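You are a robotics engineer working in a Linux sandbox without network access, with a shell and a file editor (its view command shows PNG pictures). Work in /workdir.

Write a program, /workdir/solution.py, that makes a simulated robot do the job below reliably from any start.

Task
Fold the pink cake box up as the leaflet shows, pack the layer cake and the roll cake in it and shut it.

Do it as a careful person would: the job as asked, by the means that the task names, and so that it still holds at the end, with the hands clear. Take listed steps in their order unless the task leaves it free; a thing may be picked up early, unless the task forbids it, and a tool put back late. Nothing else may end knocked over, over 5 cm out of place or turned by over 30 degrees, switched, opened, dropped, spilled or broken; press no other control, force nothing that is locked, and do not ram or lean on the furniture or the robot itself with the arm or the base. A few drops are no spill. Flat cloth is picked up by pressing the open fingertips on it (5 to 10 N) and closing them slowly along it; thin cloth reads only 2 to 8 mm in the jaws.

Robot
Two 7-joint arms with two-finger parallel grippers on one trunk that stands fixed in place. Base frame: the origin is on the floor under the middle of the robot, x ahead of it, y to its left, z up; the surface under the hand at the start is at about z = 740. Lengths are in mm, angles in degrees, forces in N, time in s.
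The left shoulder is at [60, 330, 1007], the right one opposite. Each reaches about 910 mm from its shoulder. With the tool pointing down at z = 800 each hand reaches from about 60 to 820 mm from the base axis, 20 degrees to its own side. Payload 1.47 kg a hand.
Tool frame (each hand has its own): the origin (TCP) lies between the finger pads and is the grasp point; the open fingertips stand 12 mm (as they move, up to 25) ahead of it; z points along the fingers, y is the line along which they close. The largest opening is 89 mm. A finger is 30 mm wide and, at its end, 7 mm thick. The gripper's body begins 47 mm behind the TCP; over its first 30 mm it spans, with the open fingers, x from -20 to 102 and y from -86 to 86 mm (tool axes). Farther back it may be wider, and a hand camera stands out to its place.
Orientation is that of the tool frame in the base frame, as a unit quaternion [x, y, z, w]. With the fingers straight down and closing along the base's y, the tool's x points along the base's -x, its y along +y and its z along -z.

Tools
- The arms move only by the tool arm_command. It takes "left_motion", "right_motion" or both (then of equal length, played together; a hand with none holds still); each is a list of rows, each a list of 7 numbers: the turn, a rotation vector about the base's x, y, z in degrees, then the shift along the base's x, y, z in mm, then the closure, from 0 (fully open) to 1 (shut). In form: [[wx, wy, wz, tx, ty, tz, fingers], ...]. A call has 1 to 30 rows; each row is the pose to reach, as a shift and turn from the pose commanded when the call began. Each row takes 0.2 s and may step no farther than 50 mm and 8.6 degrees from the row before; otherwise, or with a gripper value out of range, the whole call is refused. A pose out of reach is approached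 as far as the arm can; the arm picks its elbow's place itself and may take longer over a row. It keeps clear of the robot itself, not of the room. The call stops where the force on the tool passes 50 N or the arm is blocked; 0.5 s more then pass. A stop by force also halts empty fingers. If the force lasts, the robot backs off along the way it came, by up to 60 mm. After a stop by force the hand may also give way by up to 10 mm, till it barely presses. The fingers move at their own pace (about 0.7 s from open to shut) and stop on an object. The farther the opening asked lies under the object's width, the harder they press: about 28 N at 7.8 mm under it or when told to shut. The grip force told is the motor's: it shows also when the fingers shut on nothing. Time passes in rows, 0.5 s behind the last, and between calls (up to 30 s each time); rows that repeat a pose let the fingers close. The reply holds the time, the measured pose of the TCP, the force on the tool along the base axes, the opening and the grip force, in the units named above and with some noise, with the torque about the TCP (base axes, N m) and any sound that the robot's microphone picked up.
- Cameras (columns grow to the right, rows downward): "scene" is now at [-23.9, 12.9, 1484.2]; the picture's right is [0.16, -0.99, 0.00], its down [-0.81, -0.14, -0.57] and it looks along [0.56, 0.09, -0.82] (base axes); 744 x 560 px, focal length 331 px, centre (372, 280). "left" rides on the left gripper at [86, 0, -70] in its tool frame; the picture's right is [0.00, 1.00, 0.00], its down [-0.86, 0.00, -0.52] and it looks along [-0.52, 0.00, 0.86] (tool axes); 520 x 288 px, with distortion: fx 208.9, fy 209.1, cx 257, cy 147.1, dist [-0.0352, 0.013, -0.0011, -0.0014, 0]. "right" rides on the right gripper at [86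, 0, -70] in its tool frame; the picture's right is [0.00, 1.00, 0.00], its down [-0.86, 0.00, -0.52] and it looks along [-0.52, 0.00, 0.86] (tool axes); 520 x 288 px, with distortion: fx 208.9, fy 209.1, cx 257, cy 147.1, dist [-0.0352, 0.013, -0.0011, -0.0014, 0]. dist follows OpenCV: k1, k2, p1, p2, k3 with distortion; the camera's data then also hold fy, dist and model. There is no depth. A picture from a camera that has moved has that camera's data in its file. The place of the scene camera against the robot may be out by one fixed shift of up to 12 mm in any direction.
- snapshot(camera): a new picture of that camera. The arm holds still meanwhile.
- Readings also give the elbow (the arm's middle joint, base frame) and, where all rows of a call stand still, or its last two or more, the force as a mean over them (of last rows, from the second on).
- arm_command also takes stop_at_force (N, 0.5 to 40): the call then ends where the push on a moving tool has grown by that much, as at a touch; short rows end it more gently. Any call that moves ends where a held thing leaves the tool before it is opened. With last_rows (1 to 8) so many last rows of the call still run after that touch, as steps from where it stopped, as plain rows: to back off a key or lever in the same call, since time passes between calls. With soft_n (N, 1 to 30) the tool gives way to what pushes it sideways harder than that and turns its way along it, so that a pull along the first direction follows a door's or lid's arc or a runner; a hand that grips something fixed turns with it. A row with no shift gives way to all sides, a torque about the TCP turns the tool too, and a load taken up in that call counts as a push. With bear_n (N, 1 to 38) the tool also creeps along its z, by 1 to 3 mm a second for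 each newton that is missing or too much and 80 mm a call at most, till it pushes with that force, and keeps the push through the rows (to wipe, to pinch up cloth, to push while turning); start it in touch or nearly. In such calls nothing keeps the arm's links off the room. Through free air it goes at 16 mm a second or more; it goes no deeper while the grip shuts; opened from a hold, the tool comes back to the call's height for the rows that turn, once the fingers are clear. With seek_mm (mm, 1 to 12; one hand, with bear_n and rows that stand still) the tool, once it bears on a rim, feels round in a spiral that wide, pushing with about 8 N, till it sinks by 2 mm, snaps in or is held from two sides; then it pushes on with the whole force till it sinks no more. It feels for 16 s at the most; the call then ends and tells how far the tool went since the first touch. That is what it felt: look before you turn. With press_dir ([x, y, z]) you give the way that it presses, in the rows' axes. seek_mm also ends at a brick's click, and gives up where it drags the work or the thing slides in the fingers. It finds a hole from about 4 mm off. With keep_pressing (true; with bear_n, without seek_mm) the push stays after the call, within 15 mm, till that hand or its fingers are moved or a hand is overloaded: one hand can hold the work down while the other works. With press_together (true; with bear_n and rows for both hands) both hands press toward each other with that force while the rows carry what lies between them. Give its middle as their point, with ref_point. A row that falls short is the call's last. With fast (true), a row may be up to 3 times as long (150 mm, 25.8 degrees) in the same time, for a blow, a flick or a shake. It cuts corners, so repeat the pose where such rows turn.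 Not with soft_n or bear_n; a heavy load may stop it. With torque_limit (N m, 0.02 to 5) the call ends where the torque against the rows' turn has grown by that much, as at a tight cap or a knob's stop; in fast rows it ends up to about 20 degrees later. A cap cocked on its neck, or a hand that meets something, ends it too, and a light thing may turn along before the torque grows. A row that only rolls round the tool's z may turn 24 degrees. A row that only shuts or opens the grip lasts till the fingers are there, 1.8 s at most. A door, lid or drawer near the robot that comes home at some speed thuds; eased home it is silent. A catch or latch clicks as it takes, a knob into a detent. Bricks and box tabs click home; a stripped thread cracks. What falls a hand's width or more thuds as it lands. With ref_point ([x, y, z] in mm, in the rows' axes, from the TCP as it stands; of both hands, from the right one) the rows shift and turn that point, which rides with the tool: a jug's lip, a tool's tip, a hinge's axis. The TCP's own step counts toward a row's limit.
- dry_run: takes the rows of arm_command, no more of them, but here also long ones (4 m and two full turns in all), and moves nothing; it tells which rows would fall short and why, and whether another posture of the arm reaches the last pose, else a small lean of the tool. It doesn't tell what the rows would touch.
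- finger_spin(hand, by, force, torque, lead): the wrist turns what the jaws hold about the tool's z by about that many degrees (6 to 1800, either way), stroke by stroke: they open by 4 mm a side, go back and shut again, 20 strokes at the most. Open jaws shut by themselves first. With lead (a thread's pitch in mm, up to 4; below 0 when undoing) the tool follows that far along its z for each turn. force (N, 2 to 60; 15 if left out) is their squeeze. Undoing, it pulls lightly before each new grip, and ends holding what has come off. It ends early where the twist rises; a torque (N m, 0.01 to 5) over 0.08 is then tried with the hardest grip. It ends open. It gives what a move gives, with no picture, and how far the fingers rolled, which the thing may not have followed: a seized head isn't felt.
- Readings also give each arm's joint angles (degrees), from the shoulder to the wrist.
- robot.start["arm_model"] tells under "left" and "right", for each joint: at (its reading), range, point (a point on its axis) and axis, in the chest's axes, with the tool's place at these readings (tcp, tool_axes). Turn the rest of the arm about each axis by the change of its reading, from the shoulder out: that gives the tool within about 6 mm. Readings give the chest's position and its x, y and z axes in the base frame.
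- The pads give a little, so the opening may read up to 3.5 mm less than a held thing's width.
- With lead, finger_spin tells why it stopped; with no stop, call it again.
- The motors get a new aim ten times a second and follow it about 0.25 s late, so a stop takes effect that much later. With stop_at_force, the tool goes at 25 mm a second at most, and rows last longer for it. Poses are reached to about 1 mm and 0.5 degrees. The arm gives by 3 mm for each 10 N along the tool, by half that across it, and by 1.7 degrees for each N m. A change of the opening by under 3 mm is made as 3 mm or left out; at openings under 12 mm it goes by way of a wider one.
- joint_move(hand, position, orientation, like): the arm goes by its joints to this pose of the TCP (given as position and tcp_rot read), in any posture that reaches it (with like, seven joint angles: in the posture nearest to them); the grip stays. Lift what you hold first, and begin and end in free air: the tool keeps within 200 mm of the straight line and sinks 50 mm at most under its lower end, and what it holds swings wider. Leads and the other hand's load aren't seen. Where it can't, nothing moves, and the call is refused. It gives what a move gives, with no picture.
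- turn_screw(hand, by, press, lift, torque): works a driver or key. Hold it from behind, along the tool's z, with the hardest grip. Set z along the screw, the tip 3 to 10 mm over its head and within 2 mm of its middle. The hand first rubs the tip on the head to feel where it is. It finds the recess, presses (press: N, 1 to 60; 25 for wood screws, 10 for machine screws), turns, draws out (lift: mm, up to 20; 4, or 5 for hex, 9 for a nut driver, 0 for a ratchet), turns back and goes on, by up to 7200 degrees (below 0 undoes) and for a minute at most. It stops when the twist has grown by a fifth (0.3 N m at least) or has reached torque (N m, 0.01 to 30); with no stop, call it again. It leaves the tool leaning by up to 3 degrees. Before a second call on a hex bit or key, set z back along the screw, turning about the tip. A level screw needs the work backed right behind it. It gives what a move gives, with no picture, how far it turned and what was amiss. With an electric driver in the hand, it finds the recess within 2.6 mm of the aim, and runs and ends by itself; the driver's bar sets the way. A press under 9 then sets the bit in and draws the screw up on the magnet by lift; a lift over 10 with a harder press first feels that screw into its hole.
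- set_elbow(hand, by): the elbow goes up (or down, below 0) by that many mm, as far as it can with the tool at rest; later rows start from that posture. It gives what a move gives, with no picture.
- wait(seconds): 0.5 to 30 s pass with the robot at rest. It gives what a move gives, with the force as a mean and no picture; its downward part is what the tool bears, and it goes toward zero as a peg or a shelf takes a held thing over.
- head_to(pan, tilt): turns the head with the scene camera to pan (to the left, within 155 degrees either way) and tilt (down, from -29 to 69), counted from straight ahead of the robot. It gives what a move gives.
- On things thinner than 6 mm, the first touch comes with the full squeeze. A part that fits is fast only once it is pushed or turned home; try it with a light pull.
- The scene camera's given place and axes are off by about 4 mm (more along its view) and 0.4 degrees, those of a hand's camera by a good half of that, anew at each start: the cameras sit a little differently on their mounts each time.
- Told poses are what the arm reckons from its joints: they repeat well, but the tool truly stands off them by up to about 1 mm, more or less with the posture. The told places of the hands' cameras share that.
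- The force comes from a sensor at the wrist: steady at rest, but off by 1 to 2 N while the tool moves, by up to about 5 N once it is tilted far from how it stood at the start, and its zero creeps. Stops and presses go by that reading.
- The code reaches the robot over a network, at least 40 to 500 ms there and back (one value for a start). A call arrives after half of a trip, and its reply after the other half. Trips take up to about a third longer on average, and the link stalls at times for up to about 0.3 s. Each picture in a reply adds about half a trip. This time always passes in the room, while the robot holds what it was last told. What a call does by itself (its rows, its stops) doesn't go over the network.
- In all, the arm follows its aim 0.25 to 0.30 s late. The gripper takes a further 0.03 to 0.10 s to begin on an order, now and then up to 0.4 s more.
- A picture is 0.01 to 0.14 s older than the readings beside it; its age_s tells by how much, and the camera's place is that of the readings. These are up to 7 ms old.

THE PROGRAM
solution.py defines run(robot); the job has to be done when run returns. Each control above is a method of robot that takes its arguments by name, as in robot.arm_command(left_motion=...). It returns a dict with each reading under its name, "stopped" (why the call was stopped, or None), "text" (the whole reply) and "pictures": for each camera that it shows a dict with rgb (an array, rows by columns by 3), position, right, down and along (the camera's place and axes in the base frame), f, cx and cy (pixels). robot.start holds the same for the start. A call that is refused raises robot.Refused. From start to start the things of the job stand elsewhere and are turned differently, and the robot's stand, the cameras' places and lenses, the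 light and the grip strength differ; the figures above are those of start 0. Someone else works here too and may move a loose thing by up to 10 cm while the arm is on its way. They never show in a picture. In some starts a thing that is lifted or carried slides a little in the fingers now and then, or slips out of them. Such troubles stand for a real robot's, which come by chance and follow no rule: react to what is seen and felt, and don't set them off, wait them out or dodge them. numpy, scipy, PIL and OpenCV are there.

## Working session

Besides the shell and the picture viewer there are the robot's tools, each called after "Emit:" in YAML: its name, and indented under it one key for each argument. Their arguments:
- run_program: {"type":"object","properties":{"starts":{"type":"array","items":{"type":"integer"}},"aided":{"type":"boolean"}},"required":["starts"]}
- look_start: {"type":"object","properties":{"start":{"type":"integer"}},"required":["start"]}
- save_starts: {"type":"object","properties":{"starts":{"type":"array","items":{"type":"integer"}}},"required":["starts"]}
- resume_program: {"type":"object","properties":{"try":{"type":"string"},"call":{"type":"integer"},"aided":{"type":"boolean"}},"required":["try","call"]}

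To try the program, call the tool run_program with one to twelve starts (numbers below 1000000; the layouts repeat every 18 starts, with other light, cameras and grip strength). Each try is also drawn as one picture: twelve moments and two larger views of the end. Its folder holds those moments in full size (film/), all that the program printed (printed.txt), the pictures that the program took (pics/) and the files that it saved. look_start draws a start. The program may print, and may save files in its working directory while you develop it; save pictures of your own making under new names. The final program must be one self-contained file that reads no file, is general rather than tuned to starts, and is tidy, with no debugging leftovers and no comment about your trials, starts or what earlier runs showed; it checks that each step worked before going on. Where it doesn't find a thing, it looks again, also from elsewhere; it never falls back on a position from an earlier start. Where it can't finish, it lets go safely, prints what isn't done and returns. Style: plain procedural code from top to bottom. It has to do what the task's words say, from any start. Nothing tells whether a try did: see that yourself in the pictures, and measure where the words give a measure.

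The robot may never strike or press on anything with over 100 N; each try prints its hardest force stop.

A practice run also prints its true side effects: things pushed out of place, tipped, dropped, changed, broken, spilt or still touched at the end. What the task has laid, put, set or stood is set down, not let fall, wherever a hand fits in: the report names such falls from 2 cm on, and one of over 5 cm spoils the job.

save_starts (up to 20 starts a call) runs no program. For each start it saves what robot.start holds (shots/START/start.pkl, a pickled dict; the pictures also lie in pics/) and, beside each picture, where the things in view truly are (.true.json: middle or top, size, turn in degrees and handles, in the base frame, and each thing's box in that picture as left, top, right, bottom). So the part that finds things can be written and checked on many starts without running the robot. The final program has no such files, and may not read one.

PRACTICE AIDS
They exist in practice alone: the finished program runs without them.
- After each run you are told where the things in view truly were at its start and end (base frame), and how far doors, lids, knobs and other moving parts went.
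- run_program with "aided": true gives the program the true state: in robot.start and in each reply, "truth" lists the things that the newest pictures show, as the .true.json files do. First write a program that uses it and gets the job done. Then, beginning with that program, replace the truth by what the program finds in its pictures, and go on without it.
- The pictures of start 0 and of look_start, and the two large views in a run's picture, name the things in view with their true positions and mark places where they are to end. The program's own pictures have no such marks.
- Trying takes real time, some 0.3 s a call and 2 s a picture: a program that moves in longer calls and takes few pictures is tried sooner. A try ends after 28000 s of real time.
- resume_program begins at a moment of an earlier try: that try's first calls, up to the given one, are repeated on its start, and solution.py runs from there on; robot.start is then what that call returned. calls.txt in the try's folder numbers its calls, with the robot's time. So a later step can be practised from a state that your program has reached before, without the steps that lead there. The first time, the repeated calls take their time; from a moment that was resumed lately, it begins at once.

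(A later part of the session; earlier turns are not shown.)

Emit:
run_program:
  starts: [353,354,355,356,357,358,359,360,361,362,363,364]

```text
start 353: the program ran to its end; ended at 731 s after 299 calls; force stops 0; side effects: none; picture: runs/154_start353/film.png
truly, at the start (base frame, mm): pink cake box middle [448.0, -61.0, 741.0], turned -58.0 degrees; layer cake middle [550.0, 293.0, 769.0], turned 99.0 degrees; pink cake box inside top [451.0, -59.0, 742.0], turned -58.0 degrees; roll cake middle [561.0, -373.0, 769.0], turned 14.0 degrees; pink cake box right inner wall middle [547.0, -219.0, 741.0], turned to 0.0 degrees (shut 90.0, open 0.0); red work board middle [561.0, -373.0, 746.0], turned 14.0 degrees; pink cake box right wall top middle [530.0, -193.0, 741.0], turned to 0.0 degrees (shut 90.0, open 0.0); pink cake box right outer wall middle [514.0, -167.0, 741.0], turned to 0.0 degrees (shut 90.0, open 0.0); pink cake box left back ear middle [461.0, 91.0, 741.0], turned to 0.0 degrees (shut 90.0, open 0.0); pink cake box right back ear middle [589.0, -116.0, 741.0], turned to 0.0 degrees (shut 90.0, open 0.0); pink cake box left inner wall middle [349.0, 98.0, 741.0], turned to 0.0 degrees (shut 90.0, open 0.0); pink cake box left wall top middle [365.0, 72.0, 741.0], turned to 0.0 degrees (shut 90.0, open 0.0); pink cake box left lid wing middle [548.0, 131.0, 741.0], turned to 0.0 degrees (shut 90.0, open 0.0); pink cake box right front ear middle [435.0, -212.0, 741.0], turned to -0.0 degrees (shut 90.0, open 0.0); pink cake box left outer wall middle [382.0, 45.0, 741.0], turned to 0.0 degrees (shut 90.0, open 0.0); pink cake box back wall middle [526.0, -12.0, 741.0], turned to -0.0 degrees (shut 90.0, open 0.0)
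truly, at the end (base frame, mm): pink cake box left wall top middle [437.0, 86.0, 799.0], turned to 88.2 degrees (shut 90.0, open 0.0); pink cake box right wall top middle [435.0, -101.0, 799.0], turned to 87.8 degrees (shut 90.0, open 0.0); pink cake box left outer wall middle [437.0, 89.0, 770.0], turned to 89.5 degrees (shut 90.0, open 0.0); pink cake box right outer wall middle [434.0, -104.0, 770.0], turned to 89.5 degrees (shut 90.0, open 0.0); pink cake box left inner wall middle [437.0, 83.0, 771.0], turned to 91.1 degrees (shut 90.0, open 0.0); pink cake box right inner wall middle [435.0, -98.0, 771.0], turned to 91.5 degrees (shut 90.0, open 0.0); pink cake box right lid wing middle [433.0, -92.0, 775.0], turned to 99.1 degrees (shut 90.0, open 0.0); black work board middle [550.0, 293.0, 746.0], turned 99.0 degrees; red work board middle [561.0, -373.0, 746.0], turned 14.0 degrees; pink cake box lid middle [436.0, -7.0, 797.0], turned to 90.9 degrees (shut 90.0, open 0.0); pink cake box front wall middle [372.0, -7.0, 770.0], turned to 89.4 degrees (shut 90.0, open 0.0); pink cake box back wall middle [499.0, -8.0, 770.0], turned to 91.1 degrees (shut 90.0, open 0.0)
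truly, parts that move: pink cake box right inner wall turns from 90 (shut) to 0 (open) degrees: 0 at the start, 0 to 107.2 on the way, 91.5 at the end; pink cake box right wall top turns from 90 (shut) to 0 (open) degrees: 0 at the start, -0.2 to 103.7 on the way, 87.8 at the end; pink cake box right outer wall turns from 90 (shut) to 0 (open) degrees: 0 at the start, 0 to 90.4 on the way, 89.5 at the end; pink cake box left back ear turns from 90 (shut) to 0 (open) degrees: 0 at the start, -1.2 to 161.6 on the way, 89.6 at the end; pink cake box right back ear turns from 90 (shut) to 0 (open) degrees: 0 at the start, -2.7 to 163.1 on the way, 89.6 at the end; pink cake box left inner wall turns from 90 (shut) to 0 (open) degrees: 0 at the start, 0 to 107 on the way, 91.1 at the end; pink cake box left wall top turns from 90 (shut) to 0 (open) degrees: 0 at the start, -0.1 to 103.4 on the way, 88.2 at the end; pink cake box left lid wing turns from 90 (shut) to 0 (open) degrees: 0 at the start, 0 to 162.5 on the way, 96.9 at the end
The box is folded, packed and shut.

start 354: the program ran to its end; ended at 722 s after 293 calls; force stops 0; side effects: none; picture: runs/154_start354/film.png
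truly, at the start (base frame, mm): pink cake box middle [494.0, 118.0, 741.0], turned -109.0 degrees; layer cake middle [633.0, 423.0, 769.0], turned -23.0 degrees; pink cake box inside top [498.0, 117.0, 742.0], turned -109.0 degrees; roll cake middle [572.0, -272.0, 769.0], turned -15.0 degrees; pink cake box right inner wall middle [434.0, -59.0, 741.0], turned to 0.0 degrees (shut 90.0, open 0.0); pink cake box right wall top middle [444.0, -30.0, 741.0], turned to 0.0 degrees (shut 90.0, open 0.0); pink cake box right outer wall middle [454.0, 0.0, 741.0], turned to 0.0 degrees (shut 90.0, open 0.0); pink cake box right back ear middle [542.0, -26.0, 741.0], turned to 0.0 degrees (shut 90.0, open 0.0); red work board middle [572.0, -272.0, 746.0], turned -15.0 degrees; pink cake box right front ear middle [369.0, 32.0, 741.0], turned to -0.0 degrees (shut 90.0, open 0.0); pink cake box right lid wing middle [636.0, -45.0, 741.0], turned to 0.0 degrees (shut 90.0, open 0.0); pink cake box back wall middle [582.0, 89.0, 741.0], turned to -0.0 degrees (shut 90.0, open 0.0); pink cake box front wall middle [407.0, 147.0, 741.0], turned to 0.0 degrees (shut 90.0, open 0.0); pink cake box lid middle [668.0, 60.0, 741.0], turned to 0.0 degrees (shut 90.0, open 0.0)
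truly, at the end (base frame, mm): pink cake box right wall top middle [447.0, -100.0, 799.0], turned to 88.1 degrees (shut 90.0, open 0.0); pink cake box left wall top middle [446.0, 88.0, 799.0], turned to 89.4 degrees (shut 90.0, open 0.0); pink cake box right outer wall middle [447.0, -102.0, 770.0], turned to 89.5 degrees (shut 90.0, open 0.0); pink cake box right inner wall middle [447.0, -97.0, 771.0], turned to 91.1 degrees (shut 90.0, open 0.0); pink cake box right lid wing middle [445.0, -90.0, 775.0], turned to 100.2 degrees (shut 90.0, open 0.0); pink cake box left outer wall middle [446.0, 90.0, 770.0], turned to 89.5 degrees (shut 90.0, open 0.0); pink cake box left inner wall middle [446.0, 85.0, 770.0], turned to 89.9 degrees (shut 90.0, open 0.0); red work board middle [572.0, -272.0, 746.0], turned -15.0 degrees; pink cake box lid middle [446.0, -6.0, 797.0], turned to 90.9 degrees (shut 90.0, open 0.0); pink cake box front wall middle [383.0, -6.0, 770.0], turned to 89.3 degrees (shut 90.0, open 0.0); pink cake box back wall middle [509.0, -6.0, 770.0], turned to 91.1 degrees (shut 90.0, open 0.0); black work board middle [633.0, 423.0, 746.0], turned -23.0 degrees
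truly, parts that move: pink cake box right inner wall turns from 90 (shut) to 0 (open) degrees: 0 at the start, 0 to 102.8 on the way, 91.1 at the end; pink cake box right wall top turns from 90 (shut) to 0 (open) degrees: 0 at the start, -0.2 to 103.6 on the way, 88.1 at the end; pink cake box right outer wall turns from 90 (shut) to 0 (open) degrees: 0 at the start, 0 to 90.5 on the way, 89.5 at the end; pink cake box right back ear turns from 90 (shut) to 0 (open) degrees: 0 at the start, -2.6 to 167.9 on the way, 89.6 at the end; pink cake box right front ear turns from 90 (shut) to 0 (open) degrees: -0 at the start, -12.9 to 162.1 on the way, 89.6 at the end; pink cake box right lid wing turns from 90 (shut) to 0 (open) degrees: 0 at the start, 0 to 167.9 on the way, 100.2 at the end; pink cake box back wall turns from 90 (shut) to 0 (open) degrees: -0 at the start, -1.7 to 91.3 on the way, 91.1 at the end; pink cake box front wall turns from 90 (shut) to 0 (open) degrees: 0 at the start, 0 to 144.1 on the way, 89.3 at the end
The box is folded, packed and shut.

start 355: the program ran to its end; ended at 879 s after 337 calls; force stops 0; side effects: layer cake broken; picture: runs/154_start355/film.png
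truly, at the start (base frame, mm): pink cake box middle [447.0, -61.0, 741.0], turned -110.0 degrees; layer cake middle [680.0, 242.0, 769.0], turned -165.0 degrees; pink cake box inside top [451.0, -63.0, 742.0], turned -110.0 degrees; roll cake middle [637.0, -284.0, 771.0], turned 15.0 degrees; pink cake box right back ear middle [491.0, -207.0, 741.0], turned to -0.0 degrees (shut 90.0, open 0.0); pink cake box right inner wall middle [383.0, -237.0, 741.0], turned to 0.0 degrees (shut 90.0, open 0.0); pink cake box right wall top middle [394.0, -208.0, 741.0], turned to 0.0 degrees (shut 90.0, open 0.0); pink cake box right lid wing middle [585.0, -228.0, 741.0], turned to -0.1 degrees (shut 90.0, open 0.0); pink cake box right outer wall middle [404.0, -179.0, 741.0], turned to -0.0 degrees (shut 90.0, open 0.0); red work board middle [637.0, -284.0, 747.0], turned 14.0 degrees; pink cake box back wall middle [534.0, -93.0, 741.0], turned to 0.0 degrees (shut 90.0, open 0.0); pink cake box right front ear middle [320.0, -144.0, 741.0], turned to -0.0 degrees (shut 90.0, open 0.0); pink cake box lid middle [620.0, -124.0, 741.0], turned to -0.0 degrees (shut 90.0, open 0.0); pink cake box tuck flap middle [703.0, -154.0, 741.0], turned to 0.0 degrees (shut 90.0, open 0.0); pink cake box front wall middle [360.0, -30.0, 741.0], turned to 0.0 degrees (shut 90.0, open 0.0); pink cake box left lid wing middle [660.0, -22.0, 741.0], turned to -0.0 degrees (shut 90.0, open 0.0)
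truly, at the end (base frame, mm): pink cake box middle [441.0, -4.0, 741.0], turned -92.0 degrees; pink cake box right wall top middle [437.0, -98.0, 799.0], turned to 88.1 degrees (shut 90.0, open 0.0); pink cake box left wall top middle [445.0, 89.0, 799.0], turned to 88.7 degrees (shut 90.0, open 0.0); pink cake box right outer wall middle [437.0, -100.0, 770.0], turned to 89.5 degrees (shut 90.0, open 0.0); pink cake box left outer wall middle [445.0, 92.0, 770.0], turned to 89.5 degrees (shut 90.0, open 0.0); pink cake box right inner wall middle [438.0, -95.0, 771.0], turned to 91.2 degrees (shut 90.0, open 0.0); pink cake box right lid wing middle [436.0, -88.0, 775.0], turned to 100.0 degrees (shut 90.0, open 0.0); pink cake box left inner wall middle [445.0, 86.0, 770.0], turned to 90.5 degrees (shut 90.0, open 0.0); pink cake box lid middle [441.0, -4.0, 797.0], turned to 90.9 degrees (shut 90.0, open 0.0); red work board middle [636.0, -280.0, 746.0], turned 14.0 degrees; pink cake box front wall middle [378.0, -2.0, 770.0], turned to 89.3 degrees (shut 90.0, open 0.0); pink cake box back wall middle [504.0, -7.0, 770.0], turned to 91.1 degrees (shut 90.0, open 0.0); black work board middle [680.0, 242.0, 746.0], turned -165.0 degrees
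truly, parts that move: pink cake box right back ear turns from 90 (shut) to 0 (open) degrees: -0 at the start, -3 to 163.9 on the way, 89.6 at the end; pink cake box right inner wall turns from 90 (shut) to 0 (open) degrees: 0 at the start, 0 to 107.5 on the way, 91.2 at the end; pink cake box right wall top turns from 90 (shut) to 0 (open) degrees: 0 at the start, -0.2 to 103.7 on the way, 88.1 at the end; pink cake box right lid wing turns from 90 (shut) to 0 (open) degrees: -0.1 at the start, -0.1 to 167.4 on the way, 100 at the end; pink cake box right outer wall turns from 90 (shut) to 0 (open) degrees: -0 at the start, -0 to 90.5 on the way, 89.5 at the end; pink cake box back wall turns from 90 (shut) to 0 (open) degrees: 0 at the start, -1.7 to 91.3 on the way, 91.1 at the end; pink cake box right front ear turns from 90 (shut) to 0 (open) degrees: -0 at the start, -13.9 to 165.7 on the way, 89.6 at the end; pink cake box lid turns from 90 (shut) to 0 (open) degrees: -0 at the start, -5 to 90.9 on the way, 90.9 at the end
The box is folded, packed and shut.

start 356: the program ran to its end; ended at 770 s after 296 calls; force stops 0; side effects: none; picture: runs/154_start356/film.png
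truly, at the start (base frame, mm): pink cake box middle [516.0, -43.0, 741.0], turned -80.0 degrees; layer cake middle [698.0, 249.0, 769.0], turned 117.0 degrees; pink cake box inside top [520.0, -43.0, 742.0], turned -80.0 degrees; roll cake middle [633.0, -381.0, 769.0], turned -122.0 degrees; pink cake box left inner wall middle [483.0, 141.0, 741.0], turned to 0.0 degrees (shut 90.0, open 0.0); pink cake box left wall top middle [489.0, 111.0, 741.0], turned to 0.0 degrees (shut 90.0, open 0.0); pink cake box left outer wall middle [494.0, 80.0, 741.0], turned to 0.0 degrees (shut 90.0, open 0.0); pink cake box left front ear middle [405.0, 61.0, 741.0], turned to -0.0 degrees (shut 90.0, open 0.0); pink cake box left back ear middle [584.0, 92.0, 741.0], turned to 0.0 degrees (shut 90.0, open 0.0); pink cake box front wall middle [425.0, -59.0, 741.0], turned to 0.0 degrees (shut 90.0, open 0.0); pink cake box back wall middle [607.0, -27.0, 741.0], turned to -0.0 degrees (shut 90.0, open 0.0); pink cake box left lid wing middle [680.0, 97.0, 741.0], turned to 0.0 degrees (shut 90.0, open 0.0); black work board middle [698.0, 249.0, 746.0], turned 117.0 degrees; pink cake box lid middle [697.0, -12.0, 741.0], turned to 0.0 degrees (shut 90.0, open 0.0)
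truly, at the end (base frame, mm): pink cake box middle [451.0, 3.0, 741.0], turned -90.0 degrees; pink cake box left wall top middle [451.0, 97.0, 799.0], turned to 88.4 degrees (shut 90.0, open 0.0); pink cake box right wall top middle [450.0, -90.0, 799.0], turned to 88.3 degrees (shut 90.0, open 0.0); pink cake box left outer wall middle [451.0, 100.0, 770.0], turned to 89.5 degrees (shut 90.0, open 0.0); pink cake box left inner wall middle [451.0, 94.0, 771.0], turned to 90.8 degrees (shut 90.0, open 0.0); pink cake box right outer wall middle [450.0, -93.0, 770.0], turned to 89.5 degrees (shut 90.0, open 0.0); pink cake box right inner wall middle [450.0, -87.0, 771.0], turned to 91.0 degrees (shut 90.0, open 0.0); pink cake box right lid wing middle [449.0, -82.0, 775.0], turned to 96.6 degrees (shut 90.0, open 0.0); pink cake box lid middle [451.0, 3.0, 797.0], turned to 91.0 degrees (shut 90.0, open 0.0); pink cake box front wall middle [387.0, 4.0, 770.0], turned to 89.3 degrees (shut 90.0, open 0.0); pink cake box tuck flap middle [389.0, 4.0, 769.0], turned to 88.6 degrees (shut 90.0, open 0.0); red work board middle [633.0, -381.0, 746.0], turned -122.0 degrees; pink cake box back wall middle [514.0, 3.0, 770.0], turned to 90.9 degrees (shut 90.0, open 0.0); black work board middle [697.0, 249.0, 746.0], turned 117.0 degrees
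truly, parts that move: pink cake box left inner wall turns from 90 (shut) to 0 (open) degrees: 0 at the start, -0.1 to 105.8 on the way, 90.8 at the end; pink cake box left wall top turns from 90 (shut) to 0 (open) degrees: 0 at the start, -0.1 to 101.9 on the way, 88.4 at the end; pink cake box left outer wall turns from 90 (shut) to 0 (open) degrees: 0 at the start, 0 to 90.5 on the way, 89.5 at the end; pink cake box left front ear turns from 90 (shut) to 0 (open) degrees: -0 at the start, -12.9 to 167.9 on the way, 89.6 at the end; pink cake box left back ear turns from 90 (shut) to 0 (open) degrees: 0 at the start, -1.2 to 165.7 on the way, 89.6 at the end; pink cake box front wall turns from 90 (shut) to 0 (open) degrees: 0 at the start, 0 to 144.1 on the way, 89.3 at the end; pink cake box back wall turns from 90 (shut) to 0 (open) degrees: -0 at the start, -1.7 to 91.3 on the way, 90.9 at the end; pink cake box left lid wing turns from 90 (shut) to 0 (open) degrees: 0 at the start, 0 to 166.2 on the way, 99.2 at the end
The box is folded, packed and shut.

start 357: the program ran to its end; ended at 786 s after 316 calls; force stops 0; side effects: layer cake broken; picture: runs/154_start357/film.png
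truly, at the start (base frame, mm): pink cake box middle [395.0, -30.0, 741.0], turned -79.0 degrees; layer cake middle [528.0, 333.0, 769.0], turned 39.0 degrees; pink cake box inside top [399.0, -29.0, 742.0], turned -79.0 degrees; roll cake middle [599.0, -320.0, 769.0], turned 43.0 degrees; pink cake box right outer wall middle [420.0, -152.0, 741.0], turned to 0.0 degrees (shut 90.0, open 0.0); pink cake box right wall top middle [426.0, -183.0, 741.0], turned to 0.0 degrees (shut 90.0, open 0.0); pink cake box left back ear middle [460.0, 108.0, 741.0], turned to 0.0 degrees (shut 90.0, open 0.0); black work board middle [528.0, 333.0, 746.0], turned 39.0 degrees; pink cake box right inner wall middle [432.0, -213.0, 741.0], turned to 0.0 degrees (shut 90.0, open 0.0); pink cake box left lid wing middle [556.0, 114.0, 741.0], turned to 0.0 degrees (shut 90.0, open 0.0); pink cake box right back ear middle [508.0, -131.0, 741.0], turned to 0.0 degrees (shut 90.0, open 0.0); pink cake box left inner wall middle [358.0, 154.0, 741.0], turned to 0.0 degrees (shut 90.0, open 0.0); pink cake box right front ear middle [330.0, -167.0, 741.0], turned to -0.0 degrees (shut 90.0, open 0.0); pink cake box left wall top middle [364.0, 123.0, 741.0], turned to 0.0 degrees (shut 90.0, open 0.0); pink cake box left outer wall middle [370.0, 93.0, 741.0], turned to 0.0 degrees (shut 90.0, open 0.0); pink cake box back wall middle [486.0, -11.0, 741.0], turned to -0.0 degrees (shut 90.0, open 0.0)
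truly, at the end (base frame, mm): pink cake box left wall top middle [435.0, 98.0, 799.0], turned to 88.5 degrees (shut 90.0, open 0.0); pink cake box right wall top middle [433.0, -90.0, 799.0], turned to 87.8 degrees (shut 90.0, open 0.0); pink cake box left outer wall middle [435.0, 100.0, 770.0], turned to 89.5 degrees (shut 90.0, open 0.0); pink cake box right outer wall middle [433.0, -92.0, 770.0], turned to 89.5 degrees (shut 90.0, open 0.0); pink cake box left inner wall middle [435.0, 95.0, 771.0], turned to 90.8 degrees (shut 90.0, open 0.0); pink cake box right inner wall middle [433.0, -87.0, 771.0], turned to 91.5 degrees (shut 90.0, open 0.0); pink cake box right lid wing middle [431.0, -81.0, 775.0], turned to 97.1 degrees (shut 90.0, open 0.0); black work board middle [528.0, 334.0, 746.0], turned 39.0 degrees; red work board middle [599.0, -320.0, 746.0], turned 43.0 degrees; pink cake box lid middle [434.0, 4.0, 797.0], turned to 91.0 degrees (shut 90.0, open 0.0); pink cake box front wall middle [370.0, 5.0, 770.0], turned to 89.4 degrees (shut 90.0, open 0.0); pink cake box tuck flap middle [372.0, 5.0, 769.0], turned to 88.5 degrees (shut 90.0, open 0.0); pink cake box back wall middle [497.0, 3.0, 770.0], turned to 90.9 degrees (shut 90.0, open 0.0)
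truly, parts that move: pink cake box right outer wall turns from 90 (shut) to 0 (open) degrees: 0 at the start, 0 to 90.5 on the way, 89.5 at the end; pink cake box right wall top turns from 90 (shut) to 0 (open) degrees: 0 at the start, -0.2 to 103.6 on the way, 87.8 at the end; pink cake box left back ear turns from 90 (shut) to 0 (open) degrees: 0 at the start, -1.2 to 163.5 on the way, 89.6 at the end; pink cake box right inner wall turns from 90 (shut) to 0 (open) degrees: 0 at the start, 0 to 107.2 on the way, 91.5 at the end; pink cake box left lid wing turns from 90 (shut) to 0 (open) degrees: 0 at the start, 0 to 165 on the way, 98.5 at the end; pink cake box right back ear turns from 90 (shut) to 0 (open) degrees: 0 at the start, -2.6 to 163 on the way, 89.6 at the end; pink cake box left inner wall turns from 90 (shut) to 0 (open) degrees: 0 at the start, 0 to 105.7 on the way, 90.8 at the end; pink cake box right front ear turns from 90 (shut) to 0 (open) degrees: -0 at the start, -13.1 to 163.1 on the way, 89.6 at the end
The layer cake has given in the grip and may keep a dent.
The box is folded, packed and shut.

start 358: the program ran to its end; ended at 838 s after 297 calls; force stops 0; side effects: none; picture: runs/154_start358/film.png
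truly, at the start (base frame, mm): pink cake box middle [539.0, 96.0, 741.0], turned -58.0 degrees; layer cake middle [681.0, 433.0, 769.0], turned -65.0 degrees; pink cake box inside top [542.0, 98.0, 742.0], turned -58.0 degrees; roll cake middle [705.0, -133.0, 769.0], turned 30.0 degrees
truly, at the end (base frame, mm): pink cake box left wall top middle [477.0, 96.0, 799.0], turned to 87.7 degrees (shut 90.0, open 0.0); pink cake box right wall top middle [470.0, -91.0, 799.0], turned to 88.8 degrees (shut 90.0, open 0.0); pink cake box left outer wall middle [478.0, 99.0, 770.0], turned to 89.5 degrees (shut 90.0, open 0.0); pink cake box right outer wall middle [470.0, -93.0, 770.0], turned to 89.5 degrees (shut 90.0, open 0.0); pink cake box left inner wall middle [477.0, 94.0, 771.0], turned to 91.6 degrees (shut 90.0, open 0.0); pink cake box right inner wall middle [470.0, -88.0, 770.0], turned to 90.5 degrees (shut 90.0, open 0.0); pink cake box right lid wing middle [469.0, -81.0, 775.0], turned to 98.5 degrees (shut 90.0, open 0.0); pink cake box lid middle [474.0, 3.0, 797.0], turned to 91.1 degrees (shut 90.0, open 0.0); pink cake box front wall middle [410.0, 5.0, 770.0], turned to 89.4 degrees (shut 90.0, open 0.0); pink cake box tuck flap middle [412.0, 5.0, 769.0], turned to 88.5 degrees (shut 90.0, open 0.0); pink cake box back wall middle [537.0, 0.0, 770.0], turned to 90.8 degrees (shut 90.0, open 0.0); red work board middle [705.0, -133.0, 746.0], turned 30.0 degrees; black work board middle [681.0, 433.0, 746.0], turned -65.0 degrees
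truly, parts that move: pink cake box left inner wall turns from 90 (shut) to 0 (open) degrees: 0 at the start, 0 to 106.9 on the way, 91.6 at the end; pink cake box left wall top turns from 90 (shut) to 0 (open) degrees: 0 at the start, -0.1 to 103.1 on the way, 87.7 at the end; pink cake box left outer wall turns from 90 (shut) to 0 (open) degrees: 0 at the start, -0.6 to 90.5 on the way, 89.5 at the end; pink cake box left front ear turns from 90 (shut) to 0 (open) degrees: -0 at the start, -13.8 to 163.2 on the way, 89.6 at the end; pink cake box left back ear turns from 90 (shut) to 0 (open) degrees: 0 at the start, -1.2 to 164.8 on the way, 89.6 at the end; pink cake box left lid wing turns from 90 (shut) to 0 (open) degrees: 0 at the start, 0 to 163 on the way, 97.4 at the end; pink cake box back wall turns from 90 (shut) to 0 (open) degrees: -0 at the start, -1.6 to 91.3 on the way, 90.8 at the end; pink cake box front wall turns from 90 (shut) to 0 (open) degrees: 0 at the start, 0 to 144.6 on the way, 89.4 at the end
The box is folded, packed and shut.

start 359: the program ran to its end; ended at 811 s after 289 calls; force stops 0; side effects: none; picture: runs/154_start359/film.png
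truly, at the start (base frame, mm): pink cake box middle [503.0, 43.0, 741.0], turned -119.0 degrees; layer cake middle [611.0, 385.0, 769.0], turned 62.0 degrees; pink cake box inside top [506.0, 41.0, 742.0], turned -119.0 degrees; roll cake middle [650.0, -285.0, 769.0], turned 110.0 degrees; pink cake box left front ear middle [481.0, 194.0, 741.0], turned to -0.0 degrees (shut 90.0, open 0.0); pink cake box left wall top middle [578.0, 180.0, 741.0], turned to 0.0 degrees (shut 90.0, open 0.0); pink cake box left outer wall middle [563.0, 153.0, 741.0], turned to 0.0 degrees (shut 90.0, open 0.0); pink cake box left inner wall middle [592.0, 208.0, 741.0], turned to 0.0 degrees (shut 90.0, open 0.0); pink cake box front wall middle [422.0, 87.0, 741.0], turned to 0.0 degrees (shut 90.0, open 0.0); black work board middle [611.0, 385.0, 746.0], turned 62.0 degrees; pink cake box left back ear middle [641.0, 107.0, 741.0], turned to 0.0 degrees (shut 90.0, open 0.0); pink cake box right front ear middle [365.0, -20.0, 741.0], turned to -0.0 degrees (shut 90.0, open 0.0); pink cake box back wall middle [584.0, -1.0, 741.0], turned to -0.0 degrees (shut 90.0, open 0.0); pink cake box right outer wall middle [443.0, -66.0, 741.0], turned to 0.0 degrees (shut 90.0, open 0.0)
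truly, at the end (base frame, mm): pink cake box middle [457.0, -3.0, 741.0], turned -90.0 degrees; pink cake box right wall top middle [458.0, -97.0, 799.0], turned to 88.1 degrees (shut 90.0, open 0.0); pink cake box left wall top middle [457.0, 90.0, 799.0], turned to 88.9 degrees (shut 90.0, open 0.0); pink cake box right outer wall middle [458.0, -99.0, 770.0], turned to 89.5 degrees (shut 90.0, open 0.0); pink cake box right inner wall middle [458.0, -94.0, 771.0], turned to 91.1 degrees (shut 90.0, open 0.0); pink cake box left outer wall middle [457.0, 93.0, 770.0], turned to 89.5 degrees (shut 90.0, open 0.0); pink cake box right lid wing middle [456.0, -87.0, 775.0], turned to 99.6 degrees (shut 90.0, open 0.0); pink cake box left inner wall middle [457.0, 87.0, 770.0], turned to 90.4 degrees (shut 90.0, open 0.0); pink cake box lid middle [457.0, -3.0, 797.0], turned to 90.8 degrees (shut 90.0, open 0.0); red work board middle [650.0, -285.0, 746.0], turned 110.0 degrees; black work board middle [611.0, 385.0, 746.0], turned 62.0 degrees; pink cake box front wall middle [394.0, -4.0, 770.0], turned to 89.3 degrees (shut 90.0, open 0.0); pink cake box tuck flap middle [396.0, -4.0, 769.0], turned to 88.8 degrees (shut 90.0, open 0.0); pink cake box back wall middle [520.0, -3.0, 770.0], turned to 91.1 degrees (shut 90.0, open 0.0)
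truly, parts that move: pink cake box left front ear turns from 90 (shut) to 0 (open) degrees: -0 at the start, -11.9 to 163.4 on the way, 89.6 at the end; pink cake box left wall top turns from 90 (shut) to 0 (open) degrees: 0 at the start, 0 to 102.5 on the way, 88.9 at the end; pink cake box left outer wall turns from 90 (shut) to 0 (open) degrees: 0 at the start, -0.7 to 90.5 on the way, 89.5 at the end; pink cake box left inner wall turns from 90 (shut) to 0 (open) degrees: 0 at the start, 0 to 106.4 on the way, 90.4 at the end; pink cake box front wall turns from 90 (shut) to 0 (open) degrees: 0 at the start, 0 to 143.6 on the way, 89.3 at the end; pink cake box left back ear turns from 90 (shut) to 0 (open) degrees: 0 at the start, -1.2 to 162.8 on the way, 89.6 at the end; pink cake box right front ear turns from 90 (shut) to 0 (open) degrees: -0 at the start, -11.9 to 166.8 on the way, 89.6 at the end; pink cake box back wall turns from 90 (shut) to 0 (open) degrees: -0 at the start, -1.7 to 91.3 on the way, 91.1 at the end
The box is folded, packed and shut.

start 360: the program ran to its end; ended at 727 s after 291 calls; force stops 0; side effects: none; picture: runs/154_start360/film.png
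truly, at the start (base frame, mm): pink cake box middle [434.0, 80.0, 741.0], turned -120.0 degrees; layer cake middle [655.0, 398.0, 769.0], turned -51.0 degrees; pink cake box inside top [438.0, 78.0, 742.0], turned -120.0 degrees; roll cake middle [618.0, -226.0, 769.0], turned 132.0 degrees; pink cake box right wall top middle [356.0, -55.0, 741.0], turned to 0.0 degrees (shut 90.0, open 0.0); pink cake box right inner wall middle [341.0, -82.0, 741.0], turned to 0.0 degrees (shut 90.0, open 0.0); pink cake box right outer wall middle [372.0, -28.0, 741.0], turned to 0.0 degrees (shut 90.0, open 0.0); pink cake box right back ear middle [452.0, -71.0, 741.0], turned to 0.0 degrees (shut 90.0, open 0.0); pink cake box right front ear middle [295.0, 20.0, 741.0], turned to -0.0 degrees (shut 90.0, open 0.0); pink cake box right lid wing middle [541.0, -108.0, 741.0], turned to 0.0 degrees (shut 90.0, open 0.0); pink cake box back wall middle [514.0, 34.0, 741.0], turned to -0.0 degrees (shut 90.0, open 0.0); pink cake box front wall middle [354.0, 126.0, 741.0], turned to 0.0 degrees (shut 90.0, open 0.0); pink cake box lid middle [593.0, -12.0, 741.0], turned to 0.0 degrees (shut 90.0, open 0.0); red work board middle [618.0, -226.0, 746.0], turned 132.0 degrees; pink cake box tuck flap middle [670.0, -56.0, 741.0], turned to -0.0 degrees (shut 90.0, open 0.0); pink cake box left back ear middle [574.0, 140.0, 741.0], turned to 0.0 degrees (shut 90.0, open 0.0)
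truly, at the end (base frame, mm): pink cake box right wall top middle [428.0, -43.0, 799.0], turned to 88.9 degrees (shut 90.0, open 0.0); pink cake box left wall top middle [433.0, 145.0, 799.0], turned to 89.3 degrees (shut 90.0, open 0.0); pink cake box right outer wall middle [428.0, -45.0, 770.0], turned to 89.5 degrees (shut 90.0, open 0.0); pink cake box left outer wall middle [433.0, 147.0, 770.0], turned to 89.5 degrees (shut 90.0, open 0.0); pink cake box right inner wall middle [428.0, -40.0, 770.0], turned to 90.4 degrees (shut 90.0, open 0.0); pink cake box right lid wing middle [427.0, -33.0, 775.0], turned to 98.7 degrees (shut 90.0, open 0.0); pink cake box left inner wall middle [433.0, 142.0, 770.0], turned to 89.9 degrees (shut 90.0, open 0.0); red work board middle [618.0, -226.0, 746.0], turned 132.0 degrees; pink cake box lid middle [431.0, 51.0, 797.0], turned to 91.0 degrees (shut 90.0, open 0.0); pink cake box front wall middle [367.0, 53.0, 770.0], turned to 89.4 degrees (shut 90.0, open 0.0); pink cake box back wall middle [494.0, 49.0, 770.0], turned to 90.9 degrees (shut 90.0, open 0.0); black work board middle [655.0, 398.0, 746.0], turned -51.0 degrees
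truly, parts that move: pink cake box right wall top turns from 90 (shut) to 0 (open) degrees: 0 at the start, -0.2 to 103.8 on the way, 88.9 at the end; pink cake box right inner wall turns from 90 (shut) to 0 (open) degrees: 0 at the start, 0 to 105.8 on the way, 90.4 at the end; pink cake box right outer wall turns from 90 (shut) to 0 (open) degrees: 0 at the start, 0 to 90.4 on the way, 89.5 at the end; pink cake box right back ear turns from 90 (shut) to 0 (open) degrees: 0 at the start, -3 to 162.5 on the way, 89.6 at the end; pink cake box right front ear turns from 90 (shut) to 0 (open) degrees: -0 at the start, -12.3 to 165.8 on the way, 89.6 at the end; pink cake box right lid wing turns from 90 (shut) to 0 (open) degrees: 0 at the start, 0 to 165.3 on the way, 98.7 at the end; pink cake box back wall turns from 90 (shut) to 0 (open) degrees: -0 at the start, -1.7 to 91.3 on the way, 90.9 at the end; pink cake box front wall turns from 90 (shut) to 0 (open) degrees: 0 at the start, 0 to 143.9 on the way, 89.4 at the end
The box is folded, packed and shut.

start 361: the program ran to its end; ended at 759 s after 289 calls; force stops 0; side effects: none; picture: runs/154_start361/film.png
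truly, at the start (base frame, mm): pink cake box middle [550.0, -13.0, 741.0], turned -92.0 degrees; layer cake middle [731.0, 365.0, 769.0], turned -19.0 degrees; pink cake box inside top [554.0, -13.0, 742.0], turned -92.0 degrees; roll cake middle [679.0, -310.0, 769.0], turned -159.0 degrees; pink cake box right inner wall middle [542.0, -200.0, 741.0], turned to 0.0 degrees (shut 90.0, open 0.0); pink cake box right wall top middle [544.0, -169.0, 741.0], turned to 0.0 degrees (shut 90.0, open 0.0); pink cake box right outer wall middle [545.0, -138.0, 741.0], turned to 0.0 degrees (shut 90.0, open 0.0); pink cake box right back ear middle [636.0, -138.0, 741.0], turned to 0.0 degrees (shut 90.0, open 0.0); pink cake box right front ear middle [454.0, -131.0, 741.0], turned to -0.0 degrees (shut 90.0, open 0.0); red work board middle [679.0, -310.0, 746.0], turned -159.0 degrees; pink cake box right lid wing middle [732.0, -129.0, 741.0], turned to 0.0 degrees (shut 90.0, open 0.0); pink cake box back wall middle [642.0, -16.0, 741.0], turned to -0.0 degrees (shut 90.0, open 0.0); pink cake box front wall middle [458.0, -9.0, 741.0], turned to 0.0 degrees (shut 90.0, open 0.0); pink cake box lid middle [734.0, -20.0, 741.0], turned to 0.0 degrees (shut 90.0, open 0.0); pink cake box left outer wall middle [555.0, 112.0, 741.0], turned to 0.0 degrees (shut 90.0, open 0.0); pink cake box tuck flap middle [822.0, -24.0, 741.0], turned to -0.0 degrees (shut 90.0, open 0.0)
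truly, at the end (base frame, mm): pink cake box middle [503.0, 3.0, 741.0], turned -91.0 degrees; pink cake box left wall top middle [505.0, 96.0, 799.0], turned to 88.2 degrees (shut 90.0, open 0.0); pink cake box right wall top middle [500.0, -91.0, 799.0], turned to 88.3 degrees (shut 90.0, open 0.0); pink cake box left outer wall middle [505.0, 99.0, 770.0], turned to 89.5 degrees (shut 90.0, open 0.0); pink cake box right outer wall middle [500.0, -93.0, 770.0], turned to 89.5 degrees (shut 90.0, open 0.0); pink cake box right inner wall middle [500.0, -88.0, 771.0], turned to 91.0 degrees (shut 90.0, open 0.0); pink cake box right lid wing middle [499.0, -82.0, 775.0], turned to 97.0 degrees (shut 90.0, open 0.0); red work board middle [679.0, -310.0, 746.0], turned -159.0 degrees; pink cake box lid middle [503.0, 3.0, 797.0], turned to 90.8 degrees (shut 90.0, open 0.0); pink cake box front wall middle [439.0, 4.0, 770.0], turned to 89.3 degrees (shut 90.0, open 0.0); pink cake box back wall middle [566.0, 1.0, 770.0], turned to 91.1 degrees (shut 90.0, open 0.0); black work board middle [731.0, 365.0, 746.0], turned -19.0 degrees
truly, parts that move: pink cake box right inner wall turns from 90 (shut) to 0 (open) degrees: 0 at the start, 0 to 105.4 on the way, 91 at the end; pink cake box right wall top turns from 90 (shut) to 0 (open) degrees: 0 at the start, -0.1 to 103.3 on the way, 88.3 at the end; pink cake box right outer wall turns from 90 (shut) to 0 (open) degrees: 0 at the start, 0 to 90.5 on the way, 89.5 at the end; pink cake box right back ear turns from 90 (shut) to 0 (open) degrees: 0 at the start, -2.4 to 161.5 on the way, 89.6 at the end; pink cake box right front ear turns from 90 (shut) to 0 (open) degrees: -0 at the start, -14.6 to 164.5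 on the way, 89.6 at the end; pink cake box right lid wing turns from 90 (shut) to 0 (open) degrees: 0 at the start, 0 to 162.5 on the way, 97 at the end; pink cake box back wall turns from 90 (shut) to 0 (open) degrees: -0 at the start, -1.7 to 91.3 on the way, 91.1 at the end; pink cake box front wall turns from 90 (shut) to 0 (open) degrees: 0 at the start, 0 to 144.9 on the way, 89.3 at the end
The box is folded, packed and shut.

start 362: the program ran to its end; ended at 856 s after 311 calls; force stops 0; side effects: none; picture: runs/154_start362/film.png
truly, at the start (base frame, mm): pink cake box middle [411.0, 98.0, 741.0], turned -60.0 degrees; layer cake middle [604.0, 328.0, 771.0], turned 33.0 degrees; pink cake box inside top [414.0, 100.0, 742.0], turned -60.0 degrees; roll cake middle [608.0, -270.0, 769.0], turned -143.0 degrees; pink cake box right front ear middle [394.0, -53.0, 741.0], turned to -0.0 degrees (shut 90.0, open 0.0); pink cake box right inner wall middle [506.0, -63.0, 741.0], turned to -0.0 degrees (shut 90.0, open 0.0); pink cake box right wall top middle [490.0, -37.0, 741.0], turned to -0.0 degrees (shut 90.0, open 0.0); pink cake box right outer wall middle [474.0, -10.0, 741.0], turned to -0.0 degrees (shut 90.0, open 0.0); pink cake box right back ear middle [551.0, 39.0, 741.0], turned to -0.0 degrees (shut 90.0, open 0.0); red work board middle [608.0, -270.0, 746.0], turned -143.0 degrees; pink cake box left back ear middle [428.0, 249.0, 741.0], turned to 0.0 degrees (shut 90.0, open 0.0); pink cake box front wall middle [332.0, 51.0, 741.0], turned to 0.0 degrees (shut 90.0, open 0.0); pink cake box left outer wall middle [348.0, 206.0, 741.0], turned to 0.0 degrees (shut 90.0, open 0.0); pink cake box left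 wall top middle [332.0, 233.0, 741.0], turned to 0.0 degrees (shut 90.0, open 0.0); pink cake box left inner wall middle [316.0, 259.0, 741.0], turned to 0.0 degrees (shut 90.0, open 0.0); pink cake box back wall middle [491.0, 145.0, 741.0], turned to 0.0 degrees (shut 90.0, open 0.0)
truly, at the end (base frame, mm): pink cake box middle [444.0, -2.0, 741.0], turned -90.0 degrees; pink cake box right wall top middle [444.0, -96.0, 799.0], turned to 88.5 degrees (shut 90.0, open 0.0); pink cake box left wall top middle [444.0, 92.0, 799.0], turned to 89.7 degrees (shut 90.0, open 0.0); pink cake box right outer wall middle [444.0, -98.0, 770.0], turned to 89.5 degrees (shut 90.0, open 0.0); pink cake box left outer wall middle [444.0, 94.0, 770.0], turned to 89.5 degrees (shut 90.0, open 0.0); pink cake box right inner wall middle [444.0, -93.0, 771.0], turned to 90.8 degrees (shut 90.0, open 0.0); pink cake box right lid wing middle [443.0, -86.0, 775.0], turned to 98.3 degrees (shut 90.0, open 0.0); pink cake box left inner wall middle [444.0, 89.0, 770.0], turned to 89.6 degrees (shut 90.0, open 0.0); red work board middle [608.0, -270.0, 746.0], turned -143.0 degrees; black work board middle [605.0, 327.0, 746.0], turned 34.0 degrees; pink cake box lid middle [444.0, -2.0, 797.0], turned to 90.9 degrees (shut 90.0, open 0.0); pink cake box front wall middle [380.0, -2.0, 770.0], turned to 89.4 degrees (shut 90.0, open 0.0); pink cake box tuck flap middle [382.0, -2.0, 769.0], turned to 88.7 degrees (shut 90.0, open 0.0); pink cake box back wall middle [507.0, -2.0, 770.0], turned to 91.0 degrees (shut 90.0, open 0.0)
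truly, parts that move: pink cake box right front ear turns from 90 (shut) to 0 (open) degrees: -0 at the start, -18.3 to 163.5 on the way, 89.6 at the end; pink cake box right inner wall turns from 90 (shut) to 0 (open) degrees: -0 at the start, -0 to 105.6 on the way, 90.8 at the end; pink cake box right wall top turns from 90 (shut) to 0 (open) degrees: -0 at the start, -0.1 to 103.7 on the way, 88.5 at the end; pink cake box right outer wall turns from 90 (shut) to 0 (open) degrees: -0 at the start, -0 to 90.5 on the way, 89.5 at the end; pink cake box right back ear turns from 90 (shut) to 0 (open) degrees: -0 at the start, -3.4 to 165.5 on the way, 89.6 at the end; pink cake box left back ear turns from 90 (shut) to 0 (open) degrees: 0 at the start, -1.2 to 161.7 on the way, 89.6 at the end; pink cake box front wall turns from 90 (shut) to 0 (open) degrees: 0 at the start, 0 to 145.7 on the way, 89.4 at the end; pink cake box left outer wall turns from 90 (shut) to 0 (open) degrees: 0 at the start, -0.7 to 90.5 on the way, 89.5 at the end
The box is folded, packed and shut.

start 363: the program ran to its end; ended at 788 s after 308 calls; force stops 0; side effects: none; picture: runs/154_start363/film.png
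truly, at the start (base frame, mm): pink cake box middle [489.0, 102.0, 741.0], turned -55.0 degrees; layer cake middle [676.0, 382.0, 770.0], turned -82.0 degrees; pink cake box inside top [493.0, 104.0, 742.0], turned -55.0 degrees; roll cake middle [633.0, -283.0, 769.0], turned -146.0 degrees; pink cake box right front ear middle [484.0, -50.0, 741.0], turned to -0.0 degrees (shut 90.0, open 0.0); pink cake box right outer wall middle [560.0, -1.0, 741.0], turned to -0.0 degrees (shut 90.0, open 0.0); pink cake box right wall top middle [578.0, -27.0, 741.0], turned to 0.0 degrees (shut 90.0, open 0.0); pink cake box front wall middle [414.0, 49.0, 741.0], turned to -0.0 degrees (shut 90.0, open 0.0); pink cake box right inner wall middle [596.0, -52.0, 741.0], turned to 0.0 degrees (shut 90.0, open 0.0); pink cake box right back ear middle [633.0, 53.0, 741.0], turned to 0.0 degrees (shut 90.0, open 0.0); pink cake box left front ear middle [346.0, 150.0, 741.0], turned to 0.0 degrees (shut 90.0, open 0.0); pink cake box back wall middle [566.0, 154.0, 741.0], turned to 0.0 degrees (shut 90.0, open 0.0); red work board middle [633.0, -283.0, 746.0], turned -146.0 degrees; pink cake box left outer wall middle [419.0, 205.0, 741.0], turned to 0.0 degrees (shut 90.0, open 0.0); pink cake box left wall top middle [401.0, 230.0, 741.0], turned to -0.0 degrees (shut 90.0, open 0.0); pink cake box right lid wing middle [705.0, 117.0, 741.0], turned to 0.0 degrees (shut 90.0, open 0.0)
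truly, at the end (base frame, mm): pink cake box middle [458.0, 3.0, 741.0], turned -91.0 degrees; pink cake box left wall top middle [459.0, 97.0, 799.0], turned to 88.1 degrees (shut 90.0, open 0.0); pink cake box right wall top middle [457.0, -91.0, 799.0], turned to 87.8 degrees (shut 90.0, open 0.0); pink cake box left outer wall middle [459.0, 99.0, 770.0], turned to 89.5 degrees (shut 90.0, open 0.0); pink cake box right outer wall middle [457.0, -93.0, 770.0], turned to 89.5 degrees (shut 90.0, open 0.0); pink cake box left inner wall middle [459.0, 94.0, 771.0], turned to 91.1 degrees (shut 90.0, open 0.0); pink cake box right inner wall middle [457.0, -88.0, 771.0], turned to 91.5 degrees (shut 90.0, open 0.0); pink cake box right lid wing middle [456.0, -81.0, 775.0], turned to 97.5 degrees (shut 90.0, open 0.0); red work board middle [633.0, -283.0, 746.0], turned -146.0 degrees; pink cake box lid middle [458.0, 3.0, 797.0], turned to 91.1 degrees (shut 90.0, open 0.0); pink cake box front wall middle [394.0, 4.0, 770.0], turned to 89.4 degrees (shut 90.0, open 0.0); pink cake box tuck flap middle [396.0, 4.0, 769.0], turned to 88.4 degrees (shut 90.0, open 0.0); pink cake box back wall middle [521.0, 3.0, 770.0], turned to 90.8 degrees (shut 90.0, open 0.0); black work board middle [680.0, 371.0, 746.0], turned -83.0 degrees
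truly, parts that move: pink cake box right front ear turns from 90 (shut) to 0 (open) degrees: -0 at the start, -16.9 to 164.3 on the way, 89.6 at the end; pink cake box right outer wall turns from 90 (shut) to 0 (open) degrees: -0 at the start, -0 to 90.5 on the way, 89.5 at the end; pink cake box right wall top turns from 90 (shut) to 0 (open) degrees: 0 at the start, -0.1 to 103.6 on the way, 87.8 at the end; pink cake box front wall turns from 90 (shut) to 0 (open) degrees: -0 at the start, -0 to 145.2 on the way, 89.4 at the end; pink cake box right inner wall turns from 90 (shut) to 0 (open) degrees: 0 at the start, 0 to 106.5 on the way, 91.5 at the end; pink cake box right back ear turns from 90 (shut) to 0 (open) degrees: 0 at the start, -2.9 to 163.7 on the way, 89.6 at the end; pink cake box left front ear turns from 90 (shut) to 0 (open) degrees: 0 at the start, -16.9 to 160.7 on the way, 89.6 at the end; pink cake box back wall turns from 90 (shut) to 0 (open) degrees: 0 at the start, -1.7 to 91.3 on the way, 90.8 at the end
The box is folded, packed and shut.

start 364: the program ran to its end; ended at 761 s after 294 calls; force stops 0; side effects: none; picture: runs/154_start364/film.png
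truly, at the start (base frame, mm): pink cake box middle [562.0, -28.0, 741.0], turned -108.0 degrees; layer cake middle [671.0, 388.0, 769.0], turned -150.0 degrees; pink cake box inside top [566.0, -29.0, 742.0], turned -108.0 degrees; roll cake middle [711.0, -298.0, 769.0], turned -155.0 degrees; red work board middle [711.0, -298.0, 746.0], turned -155.0 degrees; pink cake box right inner wall middle [504.0, -206.0, 741.0], turned to 0.0 degrees (shut 90.0, open 0.0); pink cake box right back ear middle [611.0, -172.0, 741.0], turned to 0.0 degrees (shut 90.0, open 0.0); pink cake box right wall top middle [513.0, -176.0, 741.0], turned to 0.0 degrees (shut 90.0, open 0.0); pink cake box right lid wing middle [705.0, -190.0, 741.0], turned to 0.0 degrees (shut 90.0, open 0.0); pink cake box right outer wall middle [523.0, -147.0, 741.0], turned to 0.0 degrees (shut 90.0, open 0.0); pink cake box right front ear middle [438.0, -115.0, 741.0], turned to -0.0 degrees (shut 90.0, open 0.0); pink cake box back wall middle [650.0, -57.0, 741.0], turned to -0.0 degrees (shut 90.0, open 0.0); pink cake box lid middle [737.0, -85.0, 741.0], turned to 0.0 degrees (shut 90.0, open 0.0); pink cake box left front ear middle [513.0, 116.0, 741.0], turned to -0.0 degrees (shut 90.0, open 0.0); pink cake box tuck flap middle [820.0, -112.0, 741.0], turned to -0.0 degrees (shut 90.0, open 0.0); pink cake box front wall middle [474.0, 1.0, 741.0], turned to 0.0 degrees (shut 90.0, open 0.0)
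truly, at the end (base frame, mm): pink cake box right wall top middle [515.0, -95.0, 799.0], turned to 87.8 degrees (shut 90.0, open 0.0); pink cake box left wall top middle [513.0, 92.0, 799.0], turned to 88.3 degrees (shut 90.0, open 0.0); pink cake box right outer wall middle [515.0, -97.0, 770.0], turned to 89.5 degrees (shut 90.0, open 0.0); pink cake box left outer wall middle [513.0, 95.0, 770.0], turned to 89.5 degrees (shut 90.0, open 0.0); pink cake box right inner wall middle [515.0, -92.0, 771.0], turned to 91.4 degrees (shut 90.0, open 0.0); pink cake box left inner wall middle [513.0, 90.0, 771.0], turned to 90.9 degrees (shut 90.0, open 0.0); pink cake box right lid wing middle [513.0, -86.0, 775.0], turned to 98.5 degrees (shut 90.0, open 0.0); pink cake box lid middle [514.0, -1.0, 797.0], turned to 91.0 degrees (shut 90.0, open 0.0); red work board middle [711.0, -297.0, 746.0], turned -155.0 degrees; black work board middle [671.0, 388.0, 746.0], turned -150.0 degrees; pink cake box front wall middle [450.0, -2.0, 770.0], turned to 89.4 degrees (shut 90.0, open 0.0); pink cake box back wall middle [577.0, -1.0, 770.0], turned to 91.0 degrees (shut 90.0, open 0.0)
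truly, parts that move: pink cake box right inner wall turns from 90 (shut) to 0 (open) degrees: 0 at the start, 0 to 107.1 on the way, 91.4 at the end; pink cake box right back ear turns from 90 (shut) to 0 (open) degrees: 0 at the start, -3.4 to 164.6 on the way, 89.6 at the end; pink cake box right wall top turns from 90 (shut) to 0 (open) degrees: 0 at the start, -0.1 to 103.6 on the way, 87.8 at the end; pink cake box right lid wing turns from 90 (shut) to 0 (open) degrees: 0 at the start, 0 to 165.6 on the way, 98.5 at the end; pink cake box right outer wall turns from 90 (shut) to 0 (open) degrees: 0 at the start, 0 to 90.5 on the way, 89.5 at the end; pink cake box right front ear turns from 90 (shut) to 0 (open) degrees: -0 at the start, -14.1 to 166.6 on the way, 89.6 at the end; pink cake box back wall turns from 90 (shut) to 0 (open) degrees: -0 at the start, -1.7 to 91.3 on the way, 91 at the end; pink cake box lid turns from 90 (shut) to 0 (open) degrees: 0 at the start, -5.1 to 91 on the way, 91 at the end
The box is folded, packed and shut.
```

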